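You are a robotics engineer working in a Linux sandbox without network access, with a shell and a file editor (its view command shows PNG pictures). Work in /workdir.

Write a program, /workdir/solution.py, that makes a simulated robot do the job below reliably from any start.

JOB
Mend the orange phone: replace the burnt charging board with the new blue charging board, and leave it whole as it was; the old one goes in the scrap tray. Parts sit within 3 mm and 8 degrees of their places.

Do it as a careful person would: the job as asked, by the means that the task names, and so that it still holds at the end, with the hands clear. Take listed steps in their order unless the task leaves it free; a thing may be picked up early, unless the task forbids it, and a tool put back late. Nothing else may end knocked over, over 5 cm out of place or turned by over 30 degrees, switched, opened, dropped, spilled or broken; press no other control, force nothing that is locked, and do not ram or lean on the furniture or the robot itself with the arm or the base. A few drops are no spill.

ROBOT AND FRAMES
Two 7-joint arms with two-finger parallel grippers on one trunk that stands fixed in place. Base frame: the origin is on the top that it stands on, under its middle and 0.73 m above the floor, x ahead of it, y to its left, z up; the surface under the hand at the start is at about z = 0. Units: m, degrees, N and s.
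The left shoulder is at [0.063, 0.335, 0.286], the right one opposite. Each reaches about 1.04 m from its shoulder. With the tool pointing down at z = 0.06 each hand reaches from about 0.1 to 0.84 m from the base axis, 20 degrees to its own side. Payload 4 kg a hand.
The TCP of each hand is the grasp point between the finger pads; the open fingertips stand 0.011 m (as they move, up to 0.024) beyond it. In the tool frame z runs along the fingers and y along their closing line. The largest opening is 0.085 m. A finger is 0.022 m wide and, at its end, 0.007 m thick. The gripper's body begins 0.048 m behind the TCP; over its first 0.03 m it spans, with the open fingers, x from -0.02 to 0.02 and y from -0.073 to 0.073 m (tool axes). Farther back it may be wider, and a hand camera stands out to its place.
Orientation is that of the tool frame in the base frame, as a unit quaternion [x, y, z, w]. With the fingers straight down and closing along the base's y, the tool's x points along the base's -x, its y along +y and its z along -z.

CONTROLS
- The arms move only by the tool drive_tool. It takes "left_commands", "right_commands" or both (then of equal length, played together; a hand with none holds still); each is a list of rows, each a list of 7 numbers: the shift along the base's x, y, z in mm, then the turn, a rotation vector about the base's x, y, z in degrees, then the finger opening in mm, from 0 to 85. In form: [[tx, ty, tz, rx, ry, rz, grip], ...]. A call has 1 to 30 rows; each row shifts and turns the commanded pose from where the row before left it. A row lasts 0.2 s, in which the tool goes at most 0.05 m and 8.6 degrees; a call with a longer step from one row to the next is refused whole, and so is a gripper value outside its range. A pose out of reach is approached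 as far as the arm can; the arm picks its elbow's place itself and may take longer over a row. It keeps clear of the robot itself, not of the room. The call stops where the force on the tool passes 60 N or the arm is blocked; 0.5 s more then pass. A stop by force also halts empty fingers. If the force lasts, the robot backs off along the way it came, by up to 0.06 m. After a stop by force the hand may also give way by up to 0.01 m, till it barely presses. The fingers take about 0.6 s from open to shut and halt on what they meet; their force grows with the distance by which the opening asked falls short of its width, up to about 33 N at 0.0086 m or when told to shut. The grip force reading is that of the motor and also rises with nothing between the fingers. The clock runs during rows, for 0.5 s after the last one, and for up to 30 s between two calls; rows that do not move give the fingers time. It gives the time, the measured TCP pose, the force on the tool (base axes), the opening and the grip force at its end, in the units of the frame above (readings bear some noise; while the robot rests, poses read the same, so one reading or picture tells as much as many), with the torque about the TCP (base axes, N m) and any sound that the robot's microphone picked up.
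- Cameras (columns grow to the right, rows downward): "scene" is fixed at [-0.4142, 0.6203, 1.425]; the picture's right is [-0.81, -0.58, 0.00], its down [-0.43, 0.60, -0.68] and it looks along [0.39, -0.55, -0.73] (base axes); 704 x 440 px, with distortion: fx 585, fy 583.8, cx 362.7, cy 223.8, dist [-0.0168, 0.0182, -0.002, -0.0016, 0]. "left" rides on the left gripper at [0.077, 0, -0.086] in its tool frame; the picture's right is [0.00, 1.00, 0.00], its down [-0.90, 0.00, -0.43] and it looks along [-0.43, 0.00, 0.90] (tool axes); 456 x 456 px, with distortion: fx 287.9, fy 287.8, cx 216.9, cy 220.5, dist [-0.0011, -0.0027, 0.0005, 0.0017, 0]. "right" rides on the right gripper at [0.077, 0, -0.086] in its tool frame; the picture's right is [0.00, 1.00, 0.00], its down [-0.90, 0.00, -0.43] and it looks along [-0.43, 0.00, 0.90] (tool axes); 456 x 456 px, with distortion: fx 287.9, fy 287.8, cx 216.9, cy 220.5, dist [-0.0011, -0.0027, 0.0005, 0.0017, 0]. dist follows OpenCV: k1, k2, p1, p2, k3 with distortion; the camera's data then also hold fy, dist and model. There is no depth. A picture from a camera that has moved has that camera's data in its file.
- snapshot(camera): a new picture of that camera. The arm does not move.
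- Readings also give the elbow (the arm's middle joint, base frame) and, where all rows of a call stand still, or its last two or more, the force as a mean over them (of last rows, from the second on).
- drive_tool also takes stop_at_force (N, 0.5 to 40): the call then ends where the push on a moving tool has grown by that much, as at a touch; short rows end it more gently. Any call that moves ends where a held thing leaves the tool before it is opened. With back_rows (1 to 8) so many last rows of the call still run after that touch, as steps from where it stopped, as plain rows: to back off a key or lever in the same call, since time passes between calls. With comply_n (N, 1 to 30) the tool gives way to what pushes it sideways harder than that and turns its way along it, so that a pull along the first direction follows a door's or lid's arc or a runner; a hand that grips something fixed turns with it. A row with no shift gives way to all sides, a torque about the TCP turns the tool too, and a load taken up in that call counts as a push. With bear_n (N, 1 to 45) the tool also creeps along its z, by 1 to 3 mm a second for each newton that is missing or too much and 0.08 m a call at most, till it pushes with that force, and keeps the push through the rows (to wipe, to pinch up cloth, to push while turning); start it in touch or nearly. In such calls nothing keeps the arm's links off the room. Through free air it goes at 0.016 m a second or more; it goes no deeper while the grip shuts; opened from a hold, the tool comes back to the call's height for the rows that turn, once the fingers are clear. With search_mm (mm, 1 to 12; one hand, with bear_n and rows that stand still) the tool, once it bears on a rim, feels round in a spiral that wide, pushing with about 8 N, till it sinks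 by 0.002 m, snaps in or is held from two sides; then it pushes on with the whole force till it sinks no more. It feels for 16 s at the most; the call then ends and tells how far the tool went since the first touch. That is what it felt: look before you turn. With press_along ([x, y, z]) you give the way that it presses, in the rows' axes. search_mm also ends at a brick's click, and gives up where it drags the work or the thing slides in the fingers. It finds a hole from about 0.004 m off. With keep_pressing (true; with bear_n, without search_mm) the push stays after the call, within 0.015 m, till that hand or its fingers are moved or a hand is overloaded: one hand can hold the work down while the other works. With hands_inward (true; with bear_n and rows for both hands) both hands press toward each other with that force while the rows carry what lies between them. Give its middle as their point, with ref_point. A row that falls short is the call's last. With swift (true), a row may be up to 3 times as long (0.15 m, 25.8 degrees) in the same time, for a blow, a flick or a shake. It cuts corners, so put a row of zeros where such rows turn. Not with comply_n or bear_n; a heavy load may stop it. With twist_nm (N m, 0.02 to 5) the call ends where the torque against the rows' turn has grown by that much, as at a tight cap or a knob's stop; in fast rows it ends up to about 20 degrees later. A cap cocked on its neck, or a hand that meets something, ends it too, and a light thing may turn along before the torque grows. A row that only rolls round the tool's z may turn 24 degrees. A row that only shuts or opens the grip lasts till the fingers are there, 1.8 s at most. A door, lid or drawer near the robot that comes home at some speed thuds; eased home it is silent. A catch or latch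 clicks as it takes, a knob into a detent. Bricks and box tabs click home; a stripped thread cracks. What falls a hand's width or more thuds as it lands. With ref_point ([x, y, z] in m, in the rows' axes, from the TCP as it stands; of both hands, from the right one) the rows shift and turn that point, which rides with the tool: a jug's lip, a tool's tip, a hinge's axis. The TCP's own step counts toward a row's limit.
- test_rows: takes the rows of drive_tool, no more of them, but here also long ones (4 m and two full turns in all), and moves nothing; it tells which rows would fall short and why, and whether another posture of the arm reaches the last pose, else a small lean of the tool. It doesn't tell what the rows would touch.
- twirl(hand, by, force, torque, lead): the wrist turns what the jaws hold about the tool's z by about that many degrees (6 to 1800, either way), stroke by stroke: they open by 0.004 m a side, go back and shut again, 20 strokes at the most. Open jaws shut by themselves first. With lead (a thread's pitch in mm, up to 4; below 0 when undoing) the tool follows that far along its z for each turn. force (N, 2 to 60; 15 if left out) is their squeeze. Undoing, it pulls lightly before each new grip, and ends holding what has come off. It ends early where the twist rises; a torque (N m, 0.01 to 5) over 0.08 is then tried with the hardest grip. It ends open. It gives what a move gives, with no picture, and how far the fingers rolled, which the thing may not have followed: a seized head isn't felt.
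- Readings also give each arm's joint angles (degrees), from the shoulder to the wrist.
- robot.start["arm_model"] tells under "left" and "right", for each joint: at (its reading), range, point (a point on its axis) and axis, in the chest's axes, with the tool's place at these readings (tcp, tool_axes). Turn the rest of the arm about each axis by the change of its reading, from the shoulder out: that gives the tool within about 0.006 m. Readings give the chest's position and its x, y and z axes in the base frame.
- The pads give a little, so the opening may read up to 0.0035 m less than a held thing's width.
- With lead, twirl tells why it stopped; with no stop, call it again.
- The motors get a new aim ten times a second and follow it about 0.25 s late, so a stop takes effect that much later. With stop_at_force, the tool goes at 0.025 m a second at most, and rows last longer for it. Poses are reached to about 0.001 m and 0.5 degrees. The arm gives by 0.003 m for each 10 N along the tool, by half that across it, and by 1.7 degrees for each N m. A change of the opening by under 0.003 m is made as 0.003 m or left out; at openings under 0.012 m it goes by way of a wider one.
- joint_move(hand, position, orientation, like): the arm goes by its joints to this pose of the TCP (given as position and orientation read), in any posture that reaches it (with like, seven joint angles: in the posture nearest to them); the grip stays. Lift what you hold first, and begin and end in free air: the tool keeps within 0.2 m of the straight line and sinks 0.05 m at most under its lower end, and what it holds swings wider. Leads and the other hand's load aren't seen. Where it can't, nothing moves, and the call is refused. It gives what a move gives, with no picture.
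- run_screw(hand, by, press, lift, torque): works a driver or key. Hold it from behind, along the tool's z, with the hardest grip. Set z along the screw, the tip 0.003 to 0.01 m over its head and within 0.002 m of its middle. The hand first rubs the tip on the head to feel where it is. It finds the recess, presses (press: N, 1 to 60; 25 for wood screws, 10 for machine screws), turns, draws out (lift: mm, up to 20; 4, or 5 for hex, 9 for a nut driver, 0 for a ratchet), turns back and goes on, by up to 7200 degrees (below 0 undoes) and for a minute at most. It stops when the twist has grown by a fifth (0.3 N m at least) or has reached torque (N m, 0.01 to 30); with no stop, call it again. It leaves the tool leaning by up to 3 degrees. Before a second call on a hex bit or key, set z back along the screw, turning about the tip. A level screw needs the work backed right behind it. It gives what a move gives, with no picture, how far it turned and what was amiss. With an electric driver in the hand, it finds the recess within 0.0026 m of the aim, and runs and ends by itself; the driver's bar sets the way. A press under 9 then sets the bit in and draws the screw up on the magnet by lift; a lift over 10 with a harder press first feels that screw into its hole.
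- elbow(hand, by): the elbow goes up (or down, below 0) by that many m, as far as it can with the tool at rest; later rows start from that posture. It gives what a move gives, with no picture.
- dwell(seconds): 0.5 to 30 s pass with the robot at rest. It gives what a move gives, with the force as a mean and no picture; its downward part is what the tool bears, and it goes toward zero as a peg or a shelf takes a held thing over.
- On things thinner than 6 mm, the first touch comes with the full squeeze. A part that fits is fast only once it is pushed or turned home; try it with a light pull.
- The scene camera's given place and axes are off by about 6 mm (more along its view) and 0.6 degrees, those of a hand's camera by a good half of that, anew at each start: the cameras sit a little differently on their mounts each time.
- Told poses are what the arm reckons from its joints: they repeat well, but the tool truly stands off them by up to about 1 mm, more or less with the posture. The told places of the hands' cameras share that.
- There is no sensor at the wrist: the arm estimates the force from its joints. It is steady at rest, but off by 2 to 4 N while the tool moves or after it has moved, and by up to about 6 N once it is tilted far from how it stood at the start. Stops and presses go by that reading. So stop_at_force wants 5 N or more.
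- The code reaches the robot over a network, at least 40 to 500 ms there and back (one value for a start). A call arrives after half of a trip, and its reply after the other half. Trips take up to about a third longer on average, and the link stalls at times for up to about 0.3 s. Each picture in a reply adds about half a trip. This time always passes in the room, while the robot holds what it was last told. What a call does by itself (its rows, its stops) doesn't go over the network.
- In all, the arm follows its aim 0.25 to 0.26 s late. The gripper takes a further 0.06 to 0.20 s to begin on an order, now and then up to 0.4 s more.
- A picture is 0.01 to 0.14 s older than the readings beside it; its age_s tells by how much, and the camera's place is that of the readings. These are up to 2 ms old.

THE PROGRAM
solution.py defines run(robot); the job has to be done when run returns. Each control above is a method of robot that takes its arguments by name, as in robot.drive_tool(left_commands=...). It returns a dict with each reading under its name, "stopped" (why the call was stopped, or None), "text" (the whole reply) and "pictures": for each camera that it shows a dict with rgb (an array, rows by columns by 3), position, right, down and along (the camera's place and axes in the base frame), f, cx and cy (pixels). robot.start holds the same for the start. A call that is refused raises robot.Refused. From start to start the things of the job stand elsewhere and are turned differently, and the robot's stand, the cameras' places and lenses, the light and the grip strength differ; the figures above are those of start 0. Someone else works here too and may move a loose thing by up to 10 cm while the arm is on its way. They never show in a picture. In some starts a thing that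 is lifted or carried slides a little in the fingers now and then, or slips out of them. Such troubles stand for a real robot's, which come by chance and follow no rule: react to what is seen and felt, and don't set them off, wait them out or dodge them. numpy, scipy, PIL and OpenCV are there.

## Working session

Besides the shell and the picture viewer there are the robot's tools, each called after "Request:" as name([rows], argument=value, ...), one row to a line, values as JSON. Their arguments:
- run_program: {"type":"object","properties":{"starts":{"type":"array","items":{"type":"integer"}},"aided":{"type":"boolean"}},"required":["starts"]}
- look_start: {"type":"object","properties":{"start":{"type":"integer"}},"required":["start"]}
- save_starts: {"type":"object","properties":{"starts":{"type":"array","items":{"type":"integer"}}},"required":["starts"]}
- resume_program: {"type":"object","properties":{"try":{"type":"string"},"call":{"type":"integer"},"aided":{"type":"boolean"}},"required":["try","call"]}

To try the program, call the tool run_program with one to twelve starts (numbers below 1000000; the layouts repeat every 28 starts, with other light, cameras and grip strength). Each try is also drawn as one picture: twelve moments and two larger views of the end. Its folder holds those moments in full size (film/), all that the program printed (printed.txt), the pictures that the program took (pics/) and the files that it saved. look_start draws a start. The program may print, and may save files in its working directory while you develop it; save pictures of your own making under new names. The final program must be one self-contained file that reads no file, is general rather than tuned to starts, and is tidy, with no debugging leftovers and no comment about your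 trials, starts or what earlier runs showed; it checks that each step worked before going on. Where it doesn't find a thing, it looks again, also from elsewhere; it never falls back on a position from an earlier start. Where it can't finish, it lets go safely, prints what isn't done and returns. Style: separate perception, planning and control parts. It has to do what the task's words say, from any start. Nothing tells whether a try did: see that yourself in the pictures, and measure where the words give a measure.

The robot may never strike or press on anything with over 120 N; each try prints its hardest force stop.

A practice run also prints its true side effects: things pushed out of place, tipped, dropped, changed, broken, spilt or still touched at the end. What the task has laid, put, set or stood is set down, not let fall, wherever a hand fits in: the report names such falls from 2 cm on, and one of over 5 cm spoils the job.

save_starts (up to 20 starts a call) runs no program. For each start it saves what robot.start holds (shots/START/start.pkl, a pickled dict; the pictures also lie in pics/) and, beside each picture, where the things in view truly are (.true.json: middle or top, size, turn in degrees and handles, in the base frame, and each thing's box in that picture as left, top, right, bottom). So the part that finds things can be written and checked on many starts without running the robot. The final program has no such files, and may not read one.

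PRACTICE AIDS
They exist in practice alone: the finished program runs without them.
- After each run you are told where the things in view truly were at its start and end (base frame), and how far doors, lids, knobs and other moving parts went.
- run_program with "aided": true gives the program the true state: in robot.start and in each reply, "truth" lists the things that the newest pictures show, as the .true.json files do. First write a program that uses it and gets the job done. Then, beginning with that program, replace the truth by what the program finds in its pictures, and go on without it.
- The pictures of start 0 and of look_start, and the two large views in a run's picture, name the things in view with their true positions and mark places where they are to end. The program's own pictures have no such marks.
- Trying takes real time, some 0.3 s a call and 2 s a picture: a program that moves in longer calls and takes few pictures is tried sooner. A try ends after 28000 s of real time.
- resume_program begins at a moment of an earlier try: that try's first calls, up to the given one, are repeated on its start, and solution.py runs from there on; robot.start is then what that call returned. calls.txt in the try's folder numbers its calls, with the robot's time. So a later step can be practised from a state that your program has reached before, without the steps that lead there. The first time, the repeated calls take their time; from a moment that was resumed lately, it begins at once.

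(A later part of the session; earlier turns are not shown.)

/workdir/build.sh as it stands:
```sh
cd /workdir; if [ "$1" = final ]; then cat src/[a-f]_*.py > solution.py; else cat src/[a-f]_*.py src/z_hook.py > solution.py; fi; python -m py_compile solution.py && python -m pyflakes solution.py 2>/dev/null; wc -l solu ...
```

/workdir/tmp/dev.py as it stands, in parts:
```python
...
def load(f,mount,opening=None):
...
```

```bash
cd /workdir && cat src/f_job.py
```

```text
# ----------------------------------------------------------------------------
# Control: the repair
# ----------------------------------------------------------------------------

ATTEMPTS = 12
LEAST_BITE = 3.3            # how far the fingertips must reach down a part's sides
SLIDES = [make_pose((0, 0, 20 + drop), (0, swing, 0)) @ make_pose((0, 0, -20))
          for drop in (0, 3, 6, 9) for swing in (-16, -8, 0, 8, 16)]


class Repair:
    def __init__(self, robot):
        self.robot = robot
        self.arm = Arm(robot, "left")
        self.phone = None
        self.places = {}            # where each loose thing was last known to be, by its name
        self.held = None            # the part in the fingers
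        self.grip = None            # how it was taken
        self.hold = None            # its pose in the tool frame
        self.first_hold = None      # the same at the moment when it was taken
        self.mat = None

    @property
    def table(self):
        return self.phone[2, 3]

    def others(self, name):
        """The phone and every known loose thing but one, as (shape, pose) pairs."""
        places = dict(self.places)
        if self.held:
            places[self.held.name] = self.arm.pose @ self.hold
        things = [(LOOSE_THINGS[other], pose) for other, pose in places.items()] + [(OPEN_PHONE, self.phone)]
        return [(shape, pose) for shape, pose in things if shape.name != name]

    def hiders(self, shape=None):
        """The solids that may stand between the camera and a shape."""
        return [Solid(pose, other.boxes) for other, pose in self.others(shape and shape.name)]

    # Finding things ---------------------------------------------------------

    def find_phone(self):
        other = Arm(self.robot, "right")
        other.rise(PARKING[2], pace=25)
        other.move(shifted(other.aim, *PARKING - other.aim[:3, 3]))
        picture = self.robot.start["pictures"]["scene"]
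        hint = search_phone(View(picture, told_pose(picture), Mount()), (300, 0, 0), 500)
        points = [(220, y) for y in (-150, 150, -300)]
        if hint is not None:
            points.insert(0, hint[:2, 3] * (1, 0.55))
        self.arm.rise(TRANSIT_HEIGHT + 20, pace=25)
        for point in points:
            self.arm.move(tool_pose((*point, TRANSIT_HEIGHT), 0, -15))
            pose = search_phone(self.arm.look(), (*point, 0), 300)
            if pose is not None:
                self.phone = levelled(pose, 0)
                return
        raise Failure("the phone is nowhere to be seen")

    def measure_phone(self):
        """Look at the phone from all round and touch it: that places it and the hand camera."""
        arm, views = self.arm, []
        arm.width = 85
        for point, heading in (((40, 20, 180), 0), ((0, 0, 125), -65), ((0, 0, 125), 80),
                               ((0, 0, 125), 0), ((-15, 0, 90), 0)):
            arm.move(self.phone @ tool_pose(point, heading))
            views.append(arm.look())
        self.phone = calibrate_on_phone(self.phone, views, least=3)
        arm.set_fingers(0)
        arm.reach(self.phone @ tool_pose((0, 0, CLOSED_PHONE.face + finger_reach(0) + 10), 0))
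        if not arm.lower(20):
            raise Mishap("the phone was not felt where it was seen")
        table = arm.pose[2, 3] - finger_reach(0) - CLOSED_PHONE.face
        self.phone = calibrate_on_phone(at_height(self.phone, table), views, least=4)
        self.places = {part.name: part.seat_in(self.phone) for part in (*IN_THE_WAY, BURNT_PART)}

    def survey(self):
        """Views of the whole work place, each from somewhere else."""
        for lookout in lookouts(self.phone[:2, 3] * (1, 0.55), self.table + SURVEY_HEIGHT):
            self.arm.rise(self.table + HOVER_HEIGHT)
            self.arm.width = 85
            self.arm.move(lookout)
            yield self.arm.look()

    def search_view(self, shape, view, centre, half, bases):
        """Where a view shows a thing on one of these heights, or None. Off the mat it must be beyond doubt."""
        sightings = [search(shape, view, centre, half, self.table + base, self.hiders(shape),
                            LYING_FLAT if shape is TRAY else LYING_ANYHOW) for base in bases]
        best = max(filter(None, sightings), key=merit, default=None)
        if believable(best) and (merit(best) > 0.85 or self.mat.borders(best.pose)
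                                 or OPEN_PHONE.outside(self.phone, best.pose[:3, 3]) < 0):
            return best.pose
        return None

    def find(self, shape, bases):
        """The places at which views of the whole work place seem to show a thing."""
        for view in self.survey():
            pose = self.search_view(shape, view, view.camera[:2, 3], 280, bases)
            if pose is not None:
                yield pose

    def find_tray(self):
        for pose in self.find(TRAY, (0,)):
            self.places[TRAY.name] = pose
            return pose
        raise Mishap("the scrap tray is nowhere to be seen")

    def find_room(self, part):
        """Look the mat over until there is somewhere to lay a part."""
        for view in self.survey():
            self.mat = self.mat or MatMap(view, self.phone)
            self.mat.update(view, self.hiders())
            for shape, base in ((TRAY, 0), (NEW_BOARD, BLOCK_TOP)):
                pose = self.search_view(shape, view, view.camera[:2, 3], 280, (base,))
                if pose is not None:
                    self.places[shape.name] = pose
            if self.free_spot(part, {part.grip}) is not None:
                return
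        raise Failure(f"there is no room on the mat for the {part.name}")

    def planner(self, part):
        return MatPlanner(self.phone, self.mat, self.others(part.name))

    def free_spot(self, part, grips):
        """Where the hand has room and reach to hold a part on the mat by these grips, or None."""
        rest = [(other.shape, {other.grip}) for other in IN_THE_WAY
                if other.name != part.name and self.is_seated(other, self.places[other.name])]
        for spot in self.planner(part).spots([(part.shape, grips)] + rest):
            if all(self.arm.can_reach([self.over(spot @ grip.pose), spot @ grip.pose]) for grip in grips):
                return spot
        return None

    def over(self, tool):
        return at_height(tool, self.table + HOVER_HEIGHT)

    def viewpoint(self, part, pose):
        """The tool pose from which a part is best measured."""
        return self.over(levelled(pose) @ part.grips_on(levelled(pose))[0].pose)

    def inspect(self, part, guess):
        """Measure a part from two views close above where it should be; None if it is not about there."""
        arm, shape, hiders = self.arm, part.shape, self.hiders(part.shape)
        levels = self.table + np.array((0, TRAY_FLOOR, BLOCK_TOP, part.seat[2]))
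        arm.rise(self.table + HOVER_HEIGHT)
        arm.width = part.grip.width + 25
        arm.move(shifted(self.viewpoint(part, guess), 0, 35, 25))
        views = [arm.look()]
        sighting = measure(shape, guess, views, levels, hiders)
        pose = sighting.pose if merit(sighting) > 0.8 else self.search_view(
            shape, views[0], guess[:2, 3], 120, {0, BLOCK_TOP, round(guess[2, 3] - self.table)})
        if pose is None:
            return None
        arm.move(self.viewpoint(part, pose))
        views.append(arm.look())
        pose = measure(shape, pose, views, levels, hiders).pose
        if not confirms(views[1], shape, pose, hiders):
            return None
        self.places[shape.name] = pose
        return pose

    def locate(self, part):
        """Where a part lies now, with the hand hovering over it."""
        known = [self.places[part.name]] if part.name in self.places else []
        for guess in chain(known, self.find(part.shape, (0, BLOCK_TOP, 30))):
            pose = self.inspect(part, guess)
            if pose is not None:
                return pose
        raise Mishap(f"the {part.name} is nowhere to be seen")

    def is_seated(self, part, pose):
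        offset = inverse(part.seat_in(self.phone)) @ pose
        return (np.hypot(*offset[:2, 3]) < 2 and offset[2, 3] < 1.8
                and abs(yaw_of(offset)) < 3 and tilt_of(offset) < 3)

    # Handling parts ---------------------------------------------------------

    def check_hold(self):
        """Make sure by the fingers' opening that the part is still between them."""
        arm, part = self.arm, self.held
        if abs(arm.opening - self.grip.width) > 4:
            arm.rest()
            self.places[part.name] = levelled(arm.pose @ self.hold, self.table)
            if arm.opening < 1:
                self.held = None
                raise Mishap(f"the {part.name} slipped out of the fingers")
            self.grip = replace(self.grip, width=arm.opening)
            raise Mishap(f"the {part.name} has turned in the fingers")

    def carry(self, goal, pace=15):
        """Move the held part to a pose."""
        self.arm.move(goal @ inverse(self.hold), pace)
        self.check_hold()
        if gap(self.arm.pose @ self.hold, goal)[0] > 3:
            self.arm.reach(goal @ inverse(self.hold), pace)

    def measure_hold(self):
        """See how far the held part has slid in the fingers since it was taken, and return the view."""
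        part, view, tool = self.held, self.arm.look(), self.arm.pose
        leeway, hiders = self.grip.leeway, self.hiders(part.shape)
        sighting = fit(part.shape, tool @ self.first_hold, [view], leeway, hiders)
        if sighting.score < 0.75:
            slid = max((fit(part.shape, tool @ slide @ self.first_hold, [view], 2 * leeway, hiders)
                        for slide in SLIDES), key=lambda other: other.score)
            if slid.score > sighting.score + 0.1:
                sighting = slid
        if sighting.score > 0.45:
            self.hold = inverse(tool) @ sighting.pose
        return view

    def pick(self, part, grip, pose):
        """Take a part and lift it to the carrying height; tell whether the fingers got round it."""
        arm, grasp, up = self.arm, pose @ grip.pose, pose[:3, 2]
        bite = part.shape.high[2] - grip.tips[2]
        arm.rise(self.table + HOVER_HEIGHT)
        arm.width = grip.width + grip.play
        if arm.move(self.over(grasp)) and arm.descend(grasp, (bite + 9, bite + 4), up):
            arm.lower(bite + 4, up)
        if bite - difference(arm.pose, grasp)[:3] @ up < LEAST_BITE:
            return False
        arm.set_fingers(0)
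        if abs(arm.opening - grip.width) > 2.5:
            arm.set_fingers(grip.width + grip.play + 3)
            return False
        self.held, self.grip, self.hold = part, grip, inverse(grip.pose)
        self.hold[(0, 2), 3] = (inverse(arm.pose) @ pose)[(0, 2), 3]
        self.first_hold = self.hold
        self.lift()
        return True

    def clearance(self):
        """How high the held part is above the table."""
        return self.held.shape.lowest(self.arm.pose @ self.hold) - self.table

    def lift(self):
        rise = CARRY_HEIGHT - self.clearance()
        if rise > 1:
            self.carry(shifted(self.arm.pose @ self.hold, z=rise), pace=3)

    def release(self):
        part, self.held = self.held, None
        self.places[part.name] = self.arm.pose @ self.hold
        self.arm.set_fingers(self.grip.width + max(self.grip.play, 7))
        self.arm.rise(self.table + HOVER_HEIGHT, pace=6)

    def set_down(self, spot, highest):
        """Lower the held part onto a spot until it rests there, and let go of it."""
        part = self.held
        self.carry(shifted(spot, z=self.table + CARRY_HEIGHT - part.shape.lowest(spot)))
        self.arm.lower(CARRY_HEIGHT + 8)
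        self.check_hold()
        if self.clearance() > highest:
            self.measure_hold()
        if self.clearance() > highest:
            self.mat.block(spot)
            self.lift()
            raise Mishap(f"something lies where the {part.name} was to go")
        self.release()

    def spot_for_held(self, *grips):
        spot = self.free_spot(self.held, set(grips))
        if spot is None:
            raise Failure(f"there is no room on the mat for the {self.held.name}")
        return spot

    def insert(self):
        """Bring the held part into its guides in the phone, and let go of it."""
        arm, part = self.arm, self.held
        if self.grip != part.grip:
            raise Mishap(f"the {part.name} needs a fresh grip")
        self.carry(at_height(part.seat_in(self.phone), self.table + CARRY_HEIGHT))
        for along, across in ((0, 0), (0, 0), (1.5, 0), (-1.5, 0), (0, 1.2), (0, -1.2)):
            view = self.measure_hold()
            if gap(self.hold, inverse(part.grip.pose))[1] > 8:
                raise Mishap(f"the {part.name} sits askew in the fingers")
            sighting = fit(OPEN_PHONE, self.phone, [view], (0.7, 0.7, 0.3, 0.05, 0.05, 0.2),
                           self.hiders(OPEN_PHONE), reaches=(3, 2))
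            seat = part.seat_in(sighting.pose if sighting.score > SURE else self.phone)
            goal = seat @ inverse(self.hold) @ make_pose((along, across, 0))
            if arm.descend(goal, (15, 11.5, 8)):
                arm.lower(16)
            self.check_hold()
            if arm.pose[2, 3] - goal[2, 3] < part.engaged:
                self.release()
                return
            self.lift()
        raise Mishap(f"the {part.name} does not go into its place")

    def press_home(self, part):
        """Press a snap fit with the closed fingers, and tell whether it is home."""
        arm = self.arm
        point = transform(part.seat_in(self.phone), part.snap) + (0, 0, finger_reach(0))
        arm.set_fingers(0)
        arm.reach(tool_pose(point + (0, 0, 10), yaw_of(self.phone)))
        arm.lower(18)
        if arm.pose[2, 3] - point[2] > part.engaged:
            return False
        snapped = arm.press()
        arm.rise(point[2] + 6)
        if snapped:
            return True
        arm.lower(14)
        return arm.pose[2, 3] - point[2] < 0.5

    def put_aside(self):
        """Lay down whatever is in the fingers."""
        if self.held:
            self.lift()
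            self.mat.update(self.arm.look(), self.hiders())
            self.set_down(self.spot_for_held(self.grip, self.held.grip), highest=20)

    def draw_clear(self, part, pose):
        """Slide a hemmed-in part over the mat, with the closed fingers resting on it."""
        arm, shift = self.arm, self.planner(part).way_out(part.shape, pose)
        top = transform(pose, (*part.grip.tips[:2], part.shape.face)) + (0, 0, finger_reach(0))
        arm.rise(self.table + HOVER_HEIGHT)
        arm.set_fingers(0)
        if arm.move(self.over(tool_pose(top, heading_of(arm.aim)))) and arm.lower(arm.pose[2, 3] - top[2] + 5):
            arm.slide(shift)
            self.places[part.name] = shifted(pose, *shift)

    def fetch(self, part, pose):
        """Pick a part up, by another grip where there is no room for the usual one."""
        if self.is_seated(part, pose):
            if not self.pick(part, part.grip, part.seat_in(self.phone)):
                self.inspect(part, pose)
                raise Mishap(f"the fingers missed the {part.name}")
            return
        for grip in part.grips_on(pose):
            if self.pick(part, grip, pose):
                return
            pose = self.locate(part)
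            if pose[2, 3] < self.table + 12:
                self.draw_clear(part, pose)
                pose = self.locate(part)
        raise Mishap(f"the fingers cannot get round the {part.name}")

    def turn_over(self, part):
        """Take an overturned part at a slant, stand it on end, and let it tip over."""
        self.fetch(part, self.locate(part))
        self.set_down(self.spot_for_held(self.grip, SLANTED_GRIP), highest=3)
        pose = self.locate(part)
        if not self.pick(part, SLANTED_GRIP, pose):
            self.mat.block(pose)
            raise Mishap(f"there is no room to turn the {part.name} over")
        spot = self.spot_for_held(TIPPING_GRIP)
        self.set_down(spot @ TIPPING_GRIP.pose @ self.hold, highest=8)
        self.places[part.name] = spot @ make_pose(turn=(0, 0, 180))

    def locate_upright(self, part):
        try:
            return self.locate(part)
        except Mishap:
            if part is not SPEAKER_PART:
                raise
        self.turn_over(OVERTURNED_PART)
        return self.locate(part)

    # The steps --------------------------------------------------------------

    def take_out(self, part):
        if not self.is_seated(part, self.places[part.name]):
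            self.locate_upright(part)
        self.find_room(part)
        self.fetch(part, self.locate(part))
        self.measure_hold()
        self.set_down(self.spot_for_held(self.grip, part.grip), highest=3)
        if self.locate(part)[2, 3] > self.table + 20:
            raise Mishap(f"the {part.name} is not out of the phone")

    def scrap(self, part):
        tray, pose = self.find_tray(), self.places[part.name]
        self.fetch(part, pose if self.is_seated(part, pose) else self.locate(part))
        self.carry(flat_pose(*tray[:2, 3], self.table + CARRY_HEIGHT, yaw_of(self.phone)))
        view = self.arm.look()
        sighting = max((fit(TRAY, tray, [view], LYING_FLAT, self.hiders(TRAY), reaches) for reaches in (NEAR, FAR)),
                       key=merit)
        if sighting.score < 0.6:
            raise Mishap("the scrap tray is no longer where it was seen")
        self.set_down(flat_pose(*sighting.pose[:2, 3], self.table, yaw_of(self.phone)), highest=TRAY_FLOOR + 5)
        pose = self.locate(part)
        if TRAY.outside(self.find_tray(), pose[:3, 3]) > -12 or pose[2, 3] > self.table + TRAY_FLOOR + 4:
            raise Mishap(f"the {part.name} is not in the tray")

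    def put_in(self, part):
        pose = self.locate_upright(part)
        if not self.is_seated(part, pose):
            self.fetch(part, pose)
            self.insert()
        if part.snap and not self.press_home(part):
            raise Mishap(f"the {part.name} has not snapped home")
        if not self.is_seated(part, self.locate(part)):
            raise Mishap(f"the {part.name} does not sit in its place")
        self.places[part.name] = part.seat_in(self.phone)

    def steps(self):
        """The job as (description, action, arguments)."""
        return ([("find the phone", self.find_phone, ()), ("measure the phone", self.measure_phone, ())]
                + [(f"take out the {part.name}", self.take_out, (part,)) for part in IN_THE_WAY]
                + [(f"put the {BURNT_PART.name} in the tray", self.scrap, (BURNT_PART,))]
                + [(f"put in the {part.name}", self.put_in, (part,)) for part in (NEW_PART, *IN_THE_WAY[::-1])])

    def persist(self, action, arguments):
        for attempt in range(1, ATTEMPTS + 1):
            try:
                self.put_aside()
                return action(*arguments)
            except Mishap as mishap:
                if attempt == ATTEMPTS:
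                    raise
                print(f"Trying again: {mishap}.")

    def withdraw(self):
        """Let go safely and take the hand well clear."""
        try:
            self.put_aside()
        except Failure:
            if self.held:
                self.arm.lower(self.arm.pose[2, 3])
                self.release()
        self.arm.move(at_height(self.arm.aim, max(self.arm.pose[2, 3], 180)))


def run(robot):
    repair = Repair(robot)
    steps = repair.steps()
    try:
        while steps:
            _, action, arguments = steps[0]
            repair.persist(action, arguments)
            steps.pop(0)
        print("The phone is mended.")
    except (Failure, robot.Refused) as failure:
        print(f"Stopped: {failure}. Not done: {'; '.join(step[0] for step in steps)}.")
    repair.withdraw()
```

```bash
cd /workdir && ls runs | tail -15; cat tmp/ev.sh; cat tmp/lg.sh; cat tmp/show.py; for s in 86 88 91; do echo == $s; grep -n -E "DRAG|FORCED|FAIL|STEP" runs/034_*$s*/log.txt | cut -c1-170; done
```

```text
032_start80
033_start71
033_start76
033_start78
033_start81
033_start82
033_start83
034_start84
034_start85
034_start86
034_start87
034_start88
034_start89
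034_start90
034_start91
# events of runs
for d in "$@"; do echo "== $d $(tail -1 $d/printed.txt | cut -c1-120)"; awk '/^STEP/{s=$0; shown=0} /FAIL|##|cannot reach|out of reach|pick.*False/{ if(!shown){print s; shown=1}; print}' $d/log.txt | sed 's/  */ /g; s/\[ /[/g; s/ module//; s/charging //; s/left hand out of reach, approached as far as the arm can: //' | awk '/cannot reach/{n++; next} {if(n){print " cannot reach x" n; n=0}; print} END{if(n)print " cannot reach x" n}' | cut -c1-${W:-150} | head -${N:-20}; done
# usage: lg.sh run 'from-regex' 'to-regex' 'filter'
awk -v a="$2" -v b="$3" '$0~a{f=1} f&&$0~b&&!($0~a){exit} f' runs/$1/log.txt | sed 's/charging //; s/put_in\///; s/take_out\///; s/\/reach\/move//; s/\/move//; s/  */ /g; s/\[ /[/g' | grep -E "$4" | cut -c1-190
import sys,pickle,numpy as np,cv2
run=sys.argv[1]; ims=[]
for n in sys.argv[2:]:
    d=pickle.load(open(f'runs/{run}/v{int(n):03d}.pkl','rb')); im=d['pic']['rgb'].copy(); cv2.putText(im,n,(5,20),0,0.6,(255,255,255),2); ims.append(im)
    for t in d['truth'] or []:
        if 'speak' in str(t.get('name',t))[:40]: print(n,t)
while len(ims)%min(3,len(ims)): ims.append(0*ims[0])
k=min(3,len(ims))
cv2.imwrite('tmp/a.png',np.vstack([np.hstack(ims[i:i+k]) for i in range(0,len(ims),k)])[...,::-1])
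== 86
1:STEP find_phone ()
9:STEP measure_phone ()
36:STEP take_out back cover
72:STEP take_out battery
97:  ## FORCED DROP battery [ 250.23 -176.07   47.37    0.21    0.05   -0.04]
100:  !! FAIL take_out the battery slipped out of the fingers
143:  >> draw_clear ('## DRAG', 'battery', ([ 307.92, -188.46,    0.05,    0.15,    0.02,    0.  ]), ([ 317.92, -171.14]))
173:STEP take_out speaker module
208:STEP scrap burnt charging board
236:STEP put_in new charging board
265:STEP put_in speaker module
305:STEP put_in battery
320:  ## FORCED DROP battery [ 198.93 -264.15   45.74   -5.27   -0.35   -0.1 ]
323:  !! FAIL put_in the battery slipped out of the fingers
349:  >> draw_clear ('## DRAG', 'battery', ([ 188.74, -204.52,   -0.01,    6.43,    0.05,    0.  ]), ([ 206.06, -194.52]))
365:  !! FAIL put_in the battery needs a fresh grip
401:STEP put_in back cover
== 88
1:STEP find_phone ()
9:STEP measure_phone ()
36:STEP take_out back cover
62:  ## FORCED DROP back cover [ 181.84 -233.65   45.11   -0.59    0.03    0.15]
65:  !! FAIL take_out the back cover slipped out of the fingers
104:  >> draw_clear ('## DRAG', 'back cover', ([ 193.8 , -219.02,    6.97,   -0.82,   -0.51,  -14.84]), ([ 193.8 , -199.02]))
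131:  !! FAIL take_out something lies where the back cover was to go
179:STEP take_out battery
214:STEP take_out speaker module
249:STEP scrap burnt charging board
278:STEP put_in new charging board
314:STEP put_in speaker module
354:STEP put_in battery
369:  ## FORCED DROP battery [ 209.71 -274.45   45.66   -0.11    0.23   -0.11]
372:  !! FAIL put_in the battery slipped out of the fingers
411:STEP put_in back cover
== 91
1:STEP find_phone ()
9:STEP measure_phone ()
36:STEP take_out back cover
62:  ## FORCED DROP back cover [ 221.15 -235.32   46.61   29.69    0.07   -0.35]
65:  !! FAIL take_out the back cover slipped out of the fingers
104:  >> draw_clear ('## DRAG', 'back cover', ([ 182.17, -215.74,    8.48,   -1.38,   -0.29,   -7.09]), ([ 182.17, -195.74]))
133:STEP take_out battery
153:  ## FORCED DROP battery [ 209.66 -274.65   41.77   -0.34   -0.11   -0.11]
156:  !! FAIL pick the battery slipped out of the fingers
201:STEP take_out speaker module
221:  ## FORCED DROP speaker module [ 163.9  -274.49   47.17   -0.23    0.11   -0.  ]
224:  !! FAIL pick the speaker module slipped out of the fingers
269:STEP scrap burnt charging board
298:STEP put_in new charging board
327:STEP put_in speaker module
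342:  ## FORCED DROP speaker module [ 196.76 -211.04   48.12   18.76    0.02   -0.11]
345:  !! FAIL put_in the speaker module slipped out of the fingers
388:STEP put_in battery
417:STEP put_in back cover
430:  ## FORCED DROP back cover [ 279.4  -154.53   26.17  -90.16    0.16   -0.  ]
433:  !! FAIL pick the back cover slipped out of the fingers
```

```bash
cd /workdir && cat > tmp/blk.py <<'E'
import sys,glob,pickle,numpy as np
for run in sys.argv[1:]:
    print('==',run); last=None
    for f in sorted(glob.glob(f'runs/{run}/v*.pkl')):
        d=pickle.load(open(f,'rb'))
        for t in d['truth'] or []:
            if 'block' in str(t.get('name')):
                p=np.array(t.get('middle',t.get('top')))*1000
                if last is None or np.abs(p-last).max()>1: print(f[-8:],d['step'],d['tag'],{k:v for k,v in t.items() if k!='box'})
                last=p
E
python tmp/blk.py 034_start86 034_start88 034_start91; ls runs/034_start86 | head -20; sh tmp/lg.sh 034_start88 'STEP take_out back' 'STEP take_out battery' '.' | sed -n 25,130p | cut -c1-150
```

```text
== 034_start86
calls.txt
film
film.png
log.txt
pics
printed.txt
solution.py
v001.pkl
v002.pkl
v003.pkl
v004.pkl
v005.pkl
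v006.pkl
v007.pkl
v008.pkl
v009.pkl
v010.pkl
v011.pkl
v012.pkl
v013.pkl
 >> free_spot ('back cover', ([141.12, -100.48, -0.73, -0.03, 0. , 0. ]))
 35 t67 set_down/carry p[182.2 -233.7 66.7] h-0.7 F[-0.5 -0.7 -0.5] o60.1 ['head pan, tilt: [7.4, 61.9]']
 ## FORCED DROP back cover [181.84 -233.65 45.11 -0.59 0.03 0.15]
 36 t69 set_down/carry p[182.2 -233.9 66.8] h-0.2 F[0.2 -1. -1. ] o0.0 ['head pan, tilt: [7.4, 61.9]']
 37 t70 set_down/carry/check_hold/rest p[182.2 -233.9 66.8] h-0.2 F[0.1 -1. -1. ] o0.0 ['head pan, tilt: [7.4, 61.9]']
 !! FAIL take_out the back cover slipped out of the fingers
 38 t72 locate_upright/locate/inspect/rise p[182.2 -233.4 74.5] h-0.2 F[0.2 -0.9 -0.1] o0.0 ['head pan, tilt: [7.4, 61.9]']
 39 t73 locate_upright/locate/inspect p[181.6 -198.3 99.4] h-0.3 F[-1. -1. -1.3] o81.3 ['head pan, tilt: [7.4, 61.9]']
 VIEW 11 call 40 locate_upright/locate/inspect
 merit 0.99 0.94 search_view
 >> search_view ('back cover', ([193.57, -218.95, 6.58, -0.89, -0.31, -14.53]))
 41 t76 locate_upright/locate/inspect p[193.4 -218.6 74. ] h-1.1 F[-0.2 0.3 -0.5] o81.3 ['head pan, tilt: [7.4, 61.9]']
 VIEW 12 call 42 locate_upright/locate/inspect
 merit 0.98 0.92 confirms
 >> inspect ('back cover', ([193.62, -218.91, 6.54, -0.89, -0.23, -14.39]), 'seat', ([-1.53, 55.57, -18.78, -0.85, -0.23, -14.44]))
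 43 t79 find_room/survey p[194.6 -150.4 249. ] h-0.3 F[-0.5 0.5 -0.5] o85.2 ['head pan, tilt: [7.4, 61.9]']
 VIEW 13 call 44 find_room/survey
 merit 0.98 1.00 search_view
 >> search_view ('scrap tray', ([265.37, -63.89, -0.63, -90.07, 0.04, 0.01]))
 merit 0.92 1.00 search_view
 >> search_view ('new board', ([209.92, -160.25, 16.94, -18.08, -0.53, 0.15]))
 >> free_spot ('back cover', ([150.12, -82.48, -0.73, -0.03, 0. , 0. ]))
 46 t89 locate/inspect p[193.4 -183.5 100. ] h-1.0 F[-0.5 0.1 0.5] o81.3 ['head pan, tilt: [7.4, 61.9]']
 VIEW 14 call 47 locate/inspect
 48 t91 locate/inspect p[193. -217.8 74.6] h-0.9 F[0.6 1.6 -0.9] o81.3 ['head pan, tilt: [7.4, 61.9]']
 VIEW 15 call 49 locate/inspect
 merit 0.99 1.00 confirms
 >> inspect ('back cover', ([193.58, -218.71, 6.46, -0.83, -0.32, -14.4 ]), 'seat', ([-1.57, 55.77, -18.86, -0.8 , -0.32, -14.45]))
 50 t93 fetch/pick p[193. -212.9 75.2] h-1.1 F[0.2 -2.4 -0.1] o67.2 ['head pan, tilt: [7.4, 61.9]']
 51 t95 fetch/pick/descend p[193.1 -206.9 49.1] h-1.1 F[-0.9 -0.9 -0.5] o67.2 ['head pan, tilt: [7.4, 61.9]']
 52 t97 fetch/pick/descend p[193.5 -208.9 44.4] h-1.1 F[-0.4 0.6 -0.3] o67.2 ['head pan, tilt: [7.4, 61.9]']
 53 t99 fetch/pick/lower p[193.8 -210.5 38.2] h-0.9 F[-0.9 0.2 0.5] o67.2 stopped in row 8 F ['head pan, tilt: [7.4, 61.9]']
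 >> pick ('back cover', False, (0, 0, 2.5), 0)
 54 t101 fetch/locate/inspect/rise p[193.9 -210.7 75.4] h-0.9 F[-1.6 -0.5 -1.3] o67.2 ['head pan, tilt: [7.4, 61.9]']
 55 t102 fetch/locate/inspect p[193.5 -184.1 100.4] h-0.8 F[0.2 -0.1 -0.7] o81.3 ['head pan, tilt: [7.4, 61.9]']
 VIEW 16 call 56 fetch/locate/inspect
 57 t104 fetch/locate/inspect p[193.3 -219.2 75. ] h-0.8 F[-0.9 0.6 -0.7] o81.3 ['head pan, tilt: [7.4, 61.9]']
 VIEW 17 call 58 fetch/locate/inspect
 merit 0.98 1.00 confirms
 >> inspect ('back cover', ([193.8 , -219.02, 6.97, -0.82, -0.51, -14.84]), 'seat', ([-1.35, 55.46, -18.34, -0.78, -0.51, -14.89]))
 59 t106 fetch/draw_clear/set_fingers/rest p[193.4 -219.2 75.2] h-0.8 F[-1. 0.5 -0.7] o0.0 ['head pan, tilt: [7.4, 61.9]']
 60 t108 fetch/draw_clear p[193.7 -215.4 75.1] h-0.8 F[-1.3 -1.3 -0.9] o0.0 ['head pan, tilt: [7.4, 61.9]']
 61 t113 fetch/draw_clear/lower p[193.8 -214.8 47.1] h-0.8 F[0.2 -0.6 1.6] o0.0 stopped in row 22 F ['head pan, tilt: [7.4, 61.9]']
 62 t116 fetch/draw_clear/slide p[193.9 -196.4 43.4] h-0.8 F[0. -2.2 4.8] o0.0 ['head pan, tilt: [7.4, 61.9]']
 >> draw_clear ('## DRAG', 'back cover', ([193.8 , -219.02, 6.97, -0.82, -0.51, -14.84]), ([193.8 , -199.02]))
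 63 t118 fetch/locate/inspect/rise p[194. -195.3 73. ] h-0.8 F[-0.6 -1.4 -1.8] o0.0 ['head pan, tilt: [7.4, 61.9]']
 64 t120 fetch/locate/inspect p[193.1 -162.3 97. ] h-0.9 F[-0.2 -0.6 -0.2] o81.3 ['head pan, tilt: [7.4, 61.9]']
 VIEW 18 call 65 fetch/locate/inspect
 merit 0.99 0.84 search_view
 >> search_view ('back cover', ([193.8 , -205.78, 4.8 , -0.17, -0.11, -11.21]))
 66 t123 fetch/locate/inspect p[193.4 -204.1 72.3] h-0.3 F[-0.9 0.5 -1. ] o81.3 ['head pan, tilt: [7.4, 61.9]']
 VIEW 19 call 67 fetch/locate/inspect
 merit 0.98 0.94 confirms
 >> inspect ('back cover', ([193.91, -205.8 , 4.68, -0.18, 0.02, -10.93]), 'seat', ([-1.24, 68.69, -20.64, -0.15, 0.02, -10.98]))
 68 t124 fetch/pick/rise p[193.4 -204. 72.4] h-0.3 F[-0.8 0.5 -0.9] o81.3 ['head pan, tilt: [7.4, 61.9]']
 69 t126 fetch/pick/rise p[193.6 -206.3 76. ] h0.1 F[0.2 0.9 -1.2] o81.3 ['head pan, tilt: [7.4, 61.9]']
 70 t127 fetch/pick p[228.8 -201.4 76. ] h0.1 F[0.3 0.2 -0.1] o63.2 ['head pan, tilt: [7.4, 61.9]']
 71 t129 fetch/pick/descend p[228.6 -197.4 48.8] h0.1 F[-0.2 0.2 0.1] o63.2 ['head pan, tilt: [7.4, 61.9]']
 72 t131 fetch/pick/descend p[228.9 -198.6 43.4] h0.1 F[-0.6 -0.9 -0.3] o63.2 ['head pan, tilt: [7.4, 61.9]']
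 73 t134 fetch/pick/lower p[229.1 -201.7 29. ] h-0.3 F[-0.6 0.1 2.1] o63.6 ['head pan, tilt: [7.4, 61.9]']
 74 t136 fetch/pick/set_fingers/rest p[229.8 -202.7 29.9] h-0.2 F[-0.2 0.4 3.5] o56.0 ['head pan, tilt: [7.4, 61.9]']
 75 t140 fetch/pick/lift/carry p[229.6 -203.7 77.4] h-0.2 F[-0.7 -2.2 -0.2] o56.0 ['head pan, tilt: [7.4, 61.9]']
 >> pick ('back cover', True, (35, 0, 4), 0)
 VIEW 20 call 76 measure_hold
 >> measure_hold ('back cover', ([-0.88, -0.06, -2.01, 0.07, -0.13, -0.24]))
 >> free_spot ('back cover', ([138.12, -82.48, -0.73, -0.03, 0. , 0. ]))
 79 t148 set_down/carry p[173.4 -84.2 73.1] h-0.1 F[0.3 -1.5 0.1] o56.0 ['head pan, tilt: [7.4, 61.9]']
 80 t155 set_down/lower p[174. -83.9 29.7] h-0.1 F[-1.7 1. 1.2] o56.0 stopped in row 30 F ['head pan, tilt: [7.4, 61.9]']
 VIEW 21 call 81 set_down/measure_hold
 >> measure_hold ('back cover', ([-0.89, -0.05, -2.04, 0.07, -0.15, -0.24]))
 82 t159 set_down/lift/carry p[173.1 -83.9 71.3] h-0.1 F[0.2 -1.8 -1. ] o56.0 ['head pan, tilt: [7.4, 61.9]']
 !! FAIL take_out something lies where the back cover was to go
 VIEW 22 call 83 put_aside
 >> free_spot ('back cover', ([135.12, -157.48, -0.73, 89.97, 0. , 0. ]))
 86 t166 put_aside/set_down/carry p[134.6 -121.5 71.3] h90.2 F[-0.4 -0.1 -0.7] o56.0 ['head pan, tilt: [7.4, 61.9]']
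 87 t173 put_aside/set_down/lower p[135.1 -121.3 26.2] h90.1 F[-0.4 -0.3 -0.6] o56.0 ['head pan, tilt: [7.4, 61.9]']
 88 t174 put_aside/set_down/lower p[135. -121.7 25.2] h90.1 F[-0.8 -0.2 1. ] o56.0 stopped in row 4 F ['head pan, tilt: [7.4, 61.9]']
 89 t176 put_aside/set_down/release/set_fingers/rest p[135. -121.6 25.1] h90.1 F[-0.9 -0.5 0.5] o63.2 ['head pan, tilt: [7.4, 61.9]']
 90 t179 put_aside/set_down/release/rise p[134.6 -121.2 75.9] h90.1 F[-1.2 0. -0.4] o63.2 ['head pan, tilt: [7.4, 61.9]']
 91 t180 locate_upright/locate/inspect p[135.1 -121.7 100.9] h90.1 F[-0.9 -0.3 -1.6] o81.3 ['head pan, tilt: [7.4, 61.9]']
 VIEW 23 call 92 locate_upright/locate/inspect
 93 t182 locate_upright/locate/inspect p[135.1 -157. 75.8] h90.1 F[0. 0.6 -1.4] o81.3 ['head pan, tilt: [7.4, 61.9]']
 VIEW 24 call 94 locate_upright/locate/inspect
 merit 0.98 1.00 confirms
 >> inspect ('back cover', ([135.2 , -157.58, -0.59, 90.17, -0.02, -0. ]), 'seat', ([-59.99, 116.87, -25.96, 90.21, 0.03, 0. ]))
 95 t186 find_room/survey p[195. -149.6 249.7] h0.0 F[-0.7 0. -0.6] o85.2 ['head pan, tilt: [7.4, 61.9]']
 VIEW 25 call 96 find_room/survey
 merit 0.99 1.00 search_view
 >> search_view ('scrap tray', ([265.49, -64.28, -0.65, 89.97, -0.03, -0.01]))
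 merit 0.95 1.00 search_view
 >> search_view ('new board', ([207.19, -148.75, 17.06, -14.69, -0.46, -0.68]))
 >> free_spot ('back cover', ([123.12, -148.48, -0.73, 112.97, 0. , 0. ]))
 98 t196 locate/inspect p[135.2 -121.3 100.8] h90.2 F[-0.7 0.2 -0.1] o81.3 ['head pan, tilt: [7.4, 61.9]']
 VIEW 26 call 99 locate/inspect
 100 t197 locate/inspect p[134.1 -155.9 75.6] h90.0 F[-0.4 -0.2 -0.9] o81.3 ['head pan, tilt: [7.4, 61.9]']
 VIEW 27 call 101 locate/inspect
 merit 0.98 1.00 confirms
 >> inspect ('back cover', ([134.92, -157.58, -0.72, 90.17, -0.01, 0. ]), 'seat', ([-60.27, 116.86, -26.08, 90.2 , 0.04, 0. ]))
 102 t199 fetch/pick p[134.2 -155.8 75.7] h90.0 F[-0.3 -0.2 -1. ] o67.2 ['head pan, tilt: [7.4, 61.9]']
 103 t202 fetch/pick/descend p[135.2 -156.1 44.7] h90.2 F[-1.4 -0.1 -0.6] o67.2 ['head pan, tilt: [7.4, 61.9]']
 104 t203 fetch/pick/descend p[135.2 -157. 38.8] h90.0 F[-0.3 -0.4 -1.1] o67.2 ['head pan, tilt: [7.4, 61.9]']
 105 t206 fetch/pick/lower p[134.9 -157.5 21.6] h90.2 F[-1.1 -0.4 1.1] o67.2 ['head pan, tilt: [7.4, 61.9]']
 106 t208 fetch/pick/set_fingers/rest p[135. -157.2 21.7] h90.0 F[-1.7 0.8 0.5] o56.0 ['head pan, tilt: [7.4, 61.9]']
 107 t212 fetch/pick/lift/carry p[134.7 -155.6 68.8] h90.0 F[-0.1 -0.5 -0.7] o56.0 ['head pan, tilt: [7.4, 61.9]']
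 >> pick ('back cover', True, (0, 0, 2.5), 0)
 VIEW 28 call 108 measure_holdTraceback (most recent call last):
  File "/workdir/tmp/blk.py", line 8, in <module>
    p=np.array(t.get('middle',t.get('top')))*1000
      ~~~~~~~~~~~~~~~~~~~~~~~~~~~~~~~~~~~~~~^~~~~
TypeError: unsupported operand type(s) for *: 'NoneType' and 'int'
```

```bash
cd /workdir && cp -r src tmp/src_034 && sh build.sh final && python -c "import pyflakes" ; python -c "import pycodestyle"; awk 'length>100{print FILENAME":"FNR": "length}' src/[a-f]_*.py | wc -l;  awk 'length>110{print FILENAME":"FNR": "length": "$0}' src/[a-f]_*.py; cat > tmp/unused.py <<'E'
import ast,re,collections
src=open('solution.py').read(); t=ast.parse(src)
names=collections.Counter(re.findall(r'[A-Za-z_]\w*',src))
defs=set()
for n in ast.walk(t):
    if isinstance(n,(ast.FunctionDef,ast.ClassDef)): defs.add(n.name)
    elif isinstance(n,ast.Name) and isinstance(n.ctx,ast.Store): defs.add(n.id)
    elif isinstance(n,ast.Attribute) and isinstance(n.ctx,ast.Store): defs.add(n.attr)
    elif isinstance(n,ast.alias): defs.add(n.asname or n.name)
    elif isinstance(n,ast.arg): defs.add(n.arg)
print('used once:',[d for d in defs if names[d]<2])
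for f in ast.walk(t):
    if isinstance(f,ast.FunctionDef):
        st={n.id for n in ast.walk(f) if isinstance(n,ast.Name) and isinstance(n.ctx,ast.Store)}|{a.arg for a in f.args.args}
        ld={n.id for n in ast.walk(f) if isinstance(n,ast.Name) and isinstance(n.ctx,ast.Load)}
        if st-ld-{'_','self'}: print(f.name,st-ld-{'_','self'})
E
python tmp/unused.py
```

```text
1394 solution.py
50
src/a_geometry.py:105: 117:         poses[1:1] = [tool_pose((*(start + share * (goal - start))[:2, 3], height), heading_of(start) + share * turn)
src/b_shapes.py:72: 117:         return transform(pose, [(x, y, box[4]) for box in self.boxes for x in box[:2] for y in box[2:4]])[:, 2].min()
src/c_vision.py:202: 111:     free = max((fit(shape, guess, views, LYING_ANYHOW, hiders, reaches) for reaches in (NEAR, FAR)), key=merit)
src/d_plan.py:93: 114:                     (Grip((2, 0, 4), 42, 8), Grip((12, 0, 4), 42, 6), Grip((-8, 0, 4), 42, 6)), snap=(3, 0, 12.3))
src/d_plan.py:184: 111:         return min(shifts, key=lambda shift: np.clip(15 - shape.outside(pose, crowded - shift), 0, None).sum())
src/f_job.py:85: 111:         """Where a view shows a thing on one of these heights, or None. Off the mat it must be beyond doubt."""
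src/f_job.py:316: 111:         if arm.move(self.over(tool_pose(top, heading_of(arm.aim)))) and arm.lower(arm.pose[2, 3] - top[2] + 5):
src/f_job.py:374: 116:         sighting = max((fit(TRAY, tray, [view], LYING_FLAT, self.hiders(TRAY), reaches) for reaches in (NEAR, FAR)),
src/f_job.py:378: 111:         self.set_down(flat_pose(*sighting.pose[:2, 3], self.table, yaw_of(self.phone)), highest=TRAY_FLOOR + 5)
src/f_job.py:399: 112:                 + [(f"put in the {part.name}", self.put_in, (part,)) for part in (NEW_PART, *IN_THE_WAY[::-1])])
used once: ['run', 'index']Traceback (most recent call last):
  File "<string>", line 1, in <module>
    import pyflakes
ModuleNotFoundError: No module named 'pyflakes'
Traceback (most recent call last):
  File "<string>", line 1, in <module>
    import pycodestyle
ModuleNotFoundError: No module named 'pycodestyle'
```

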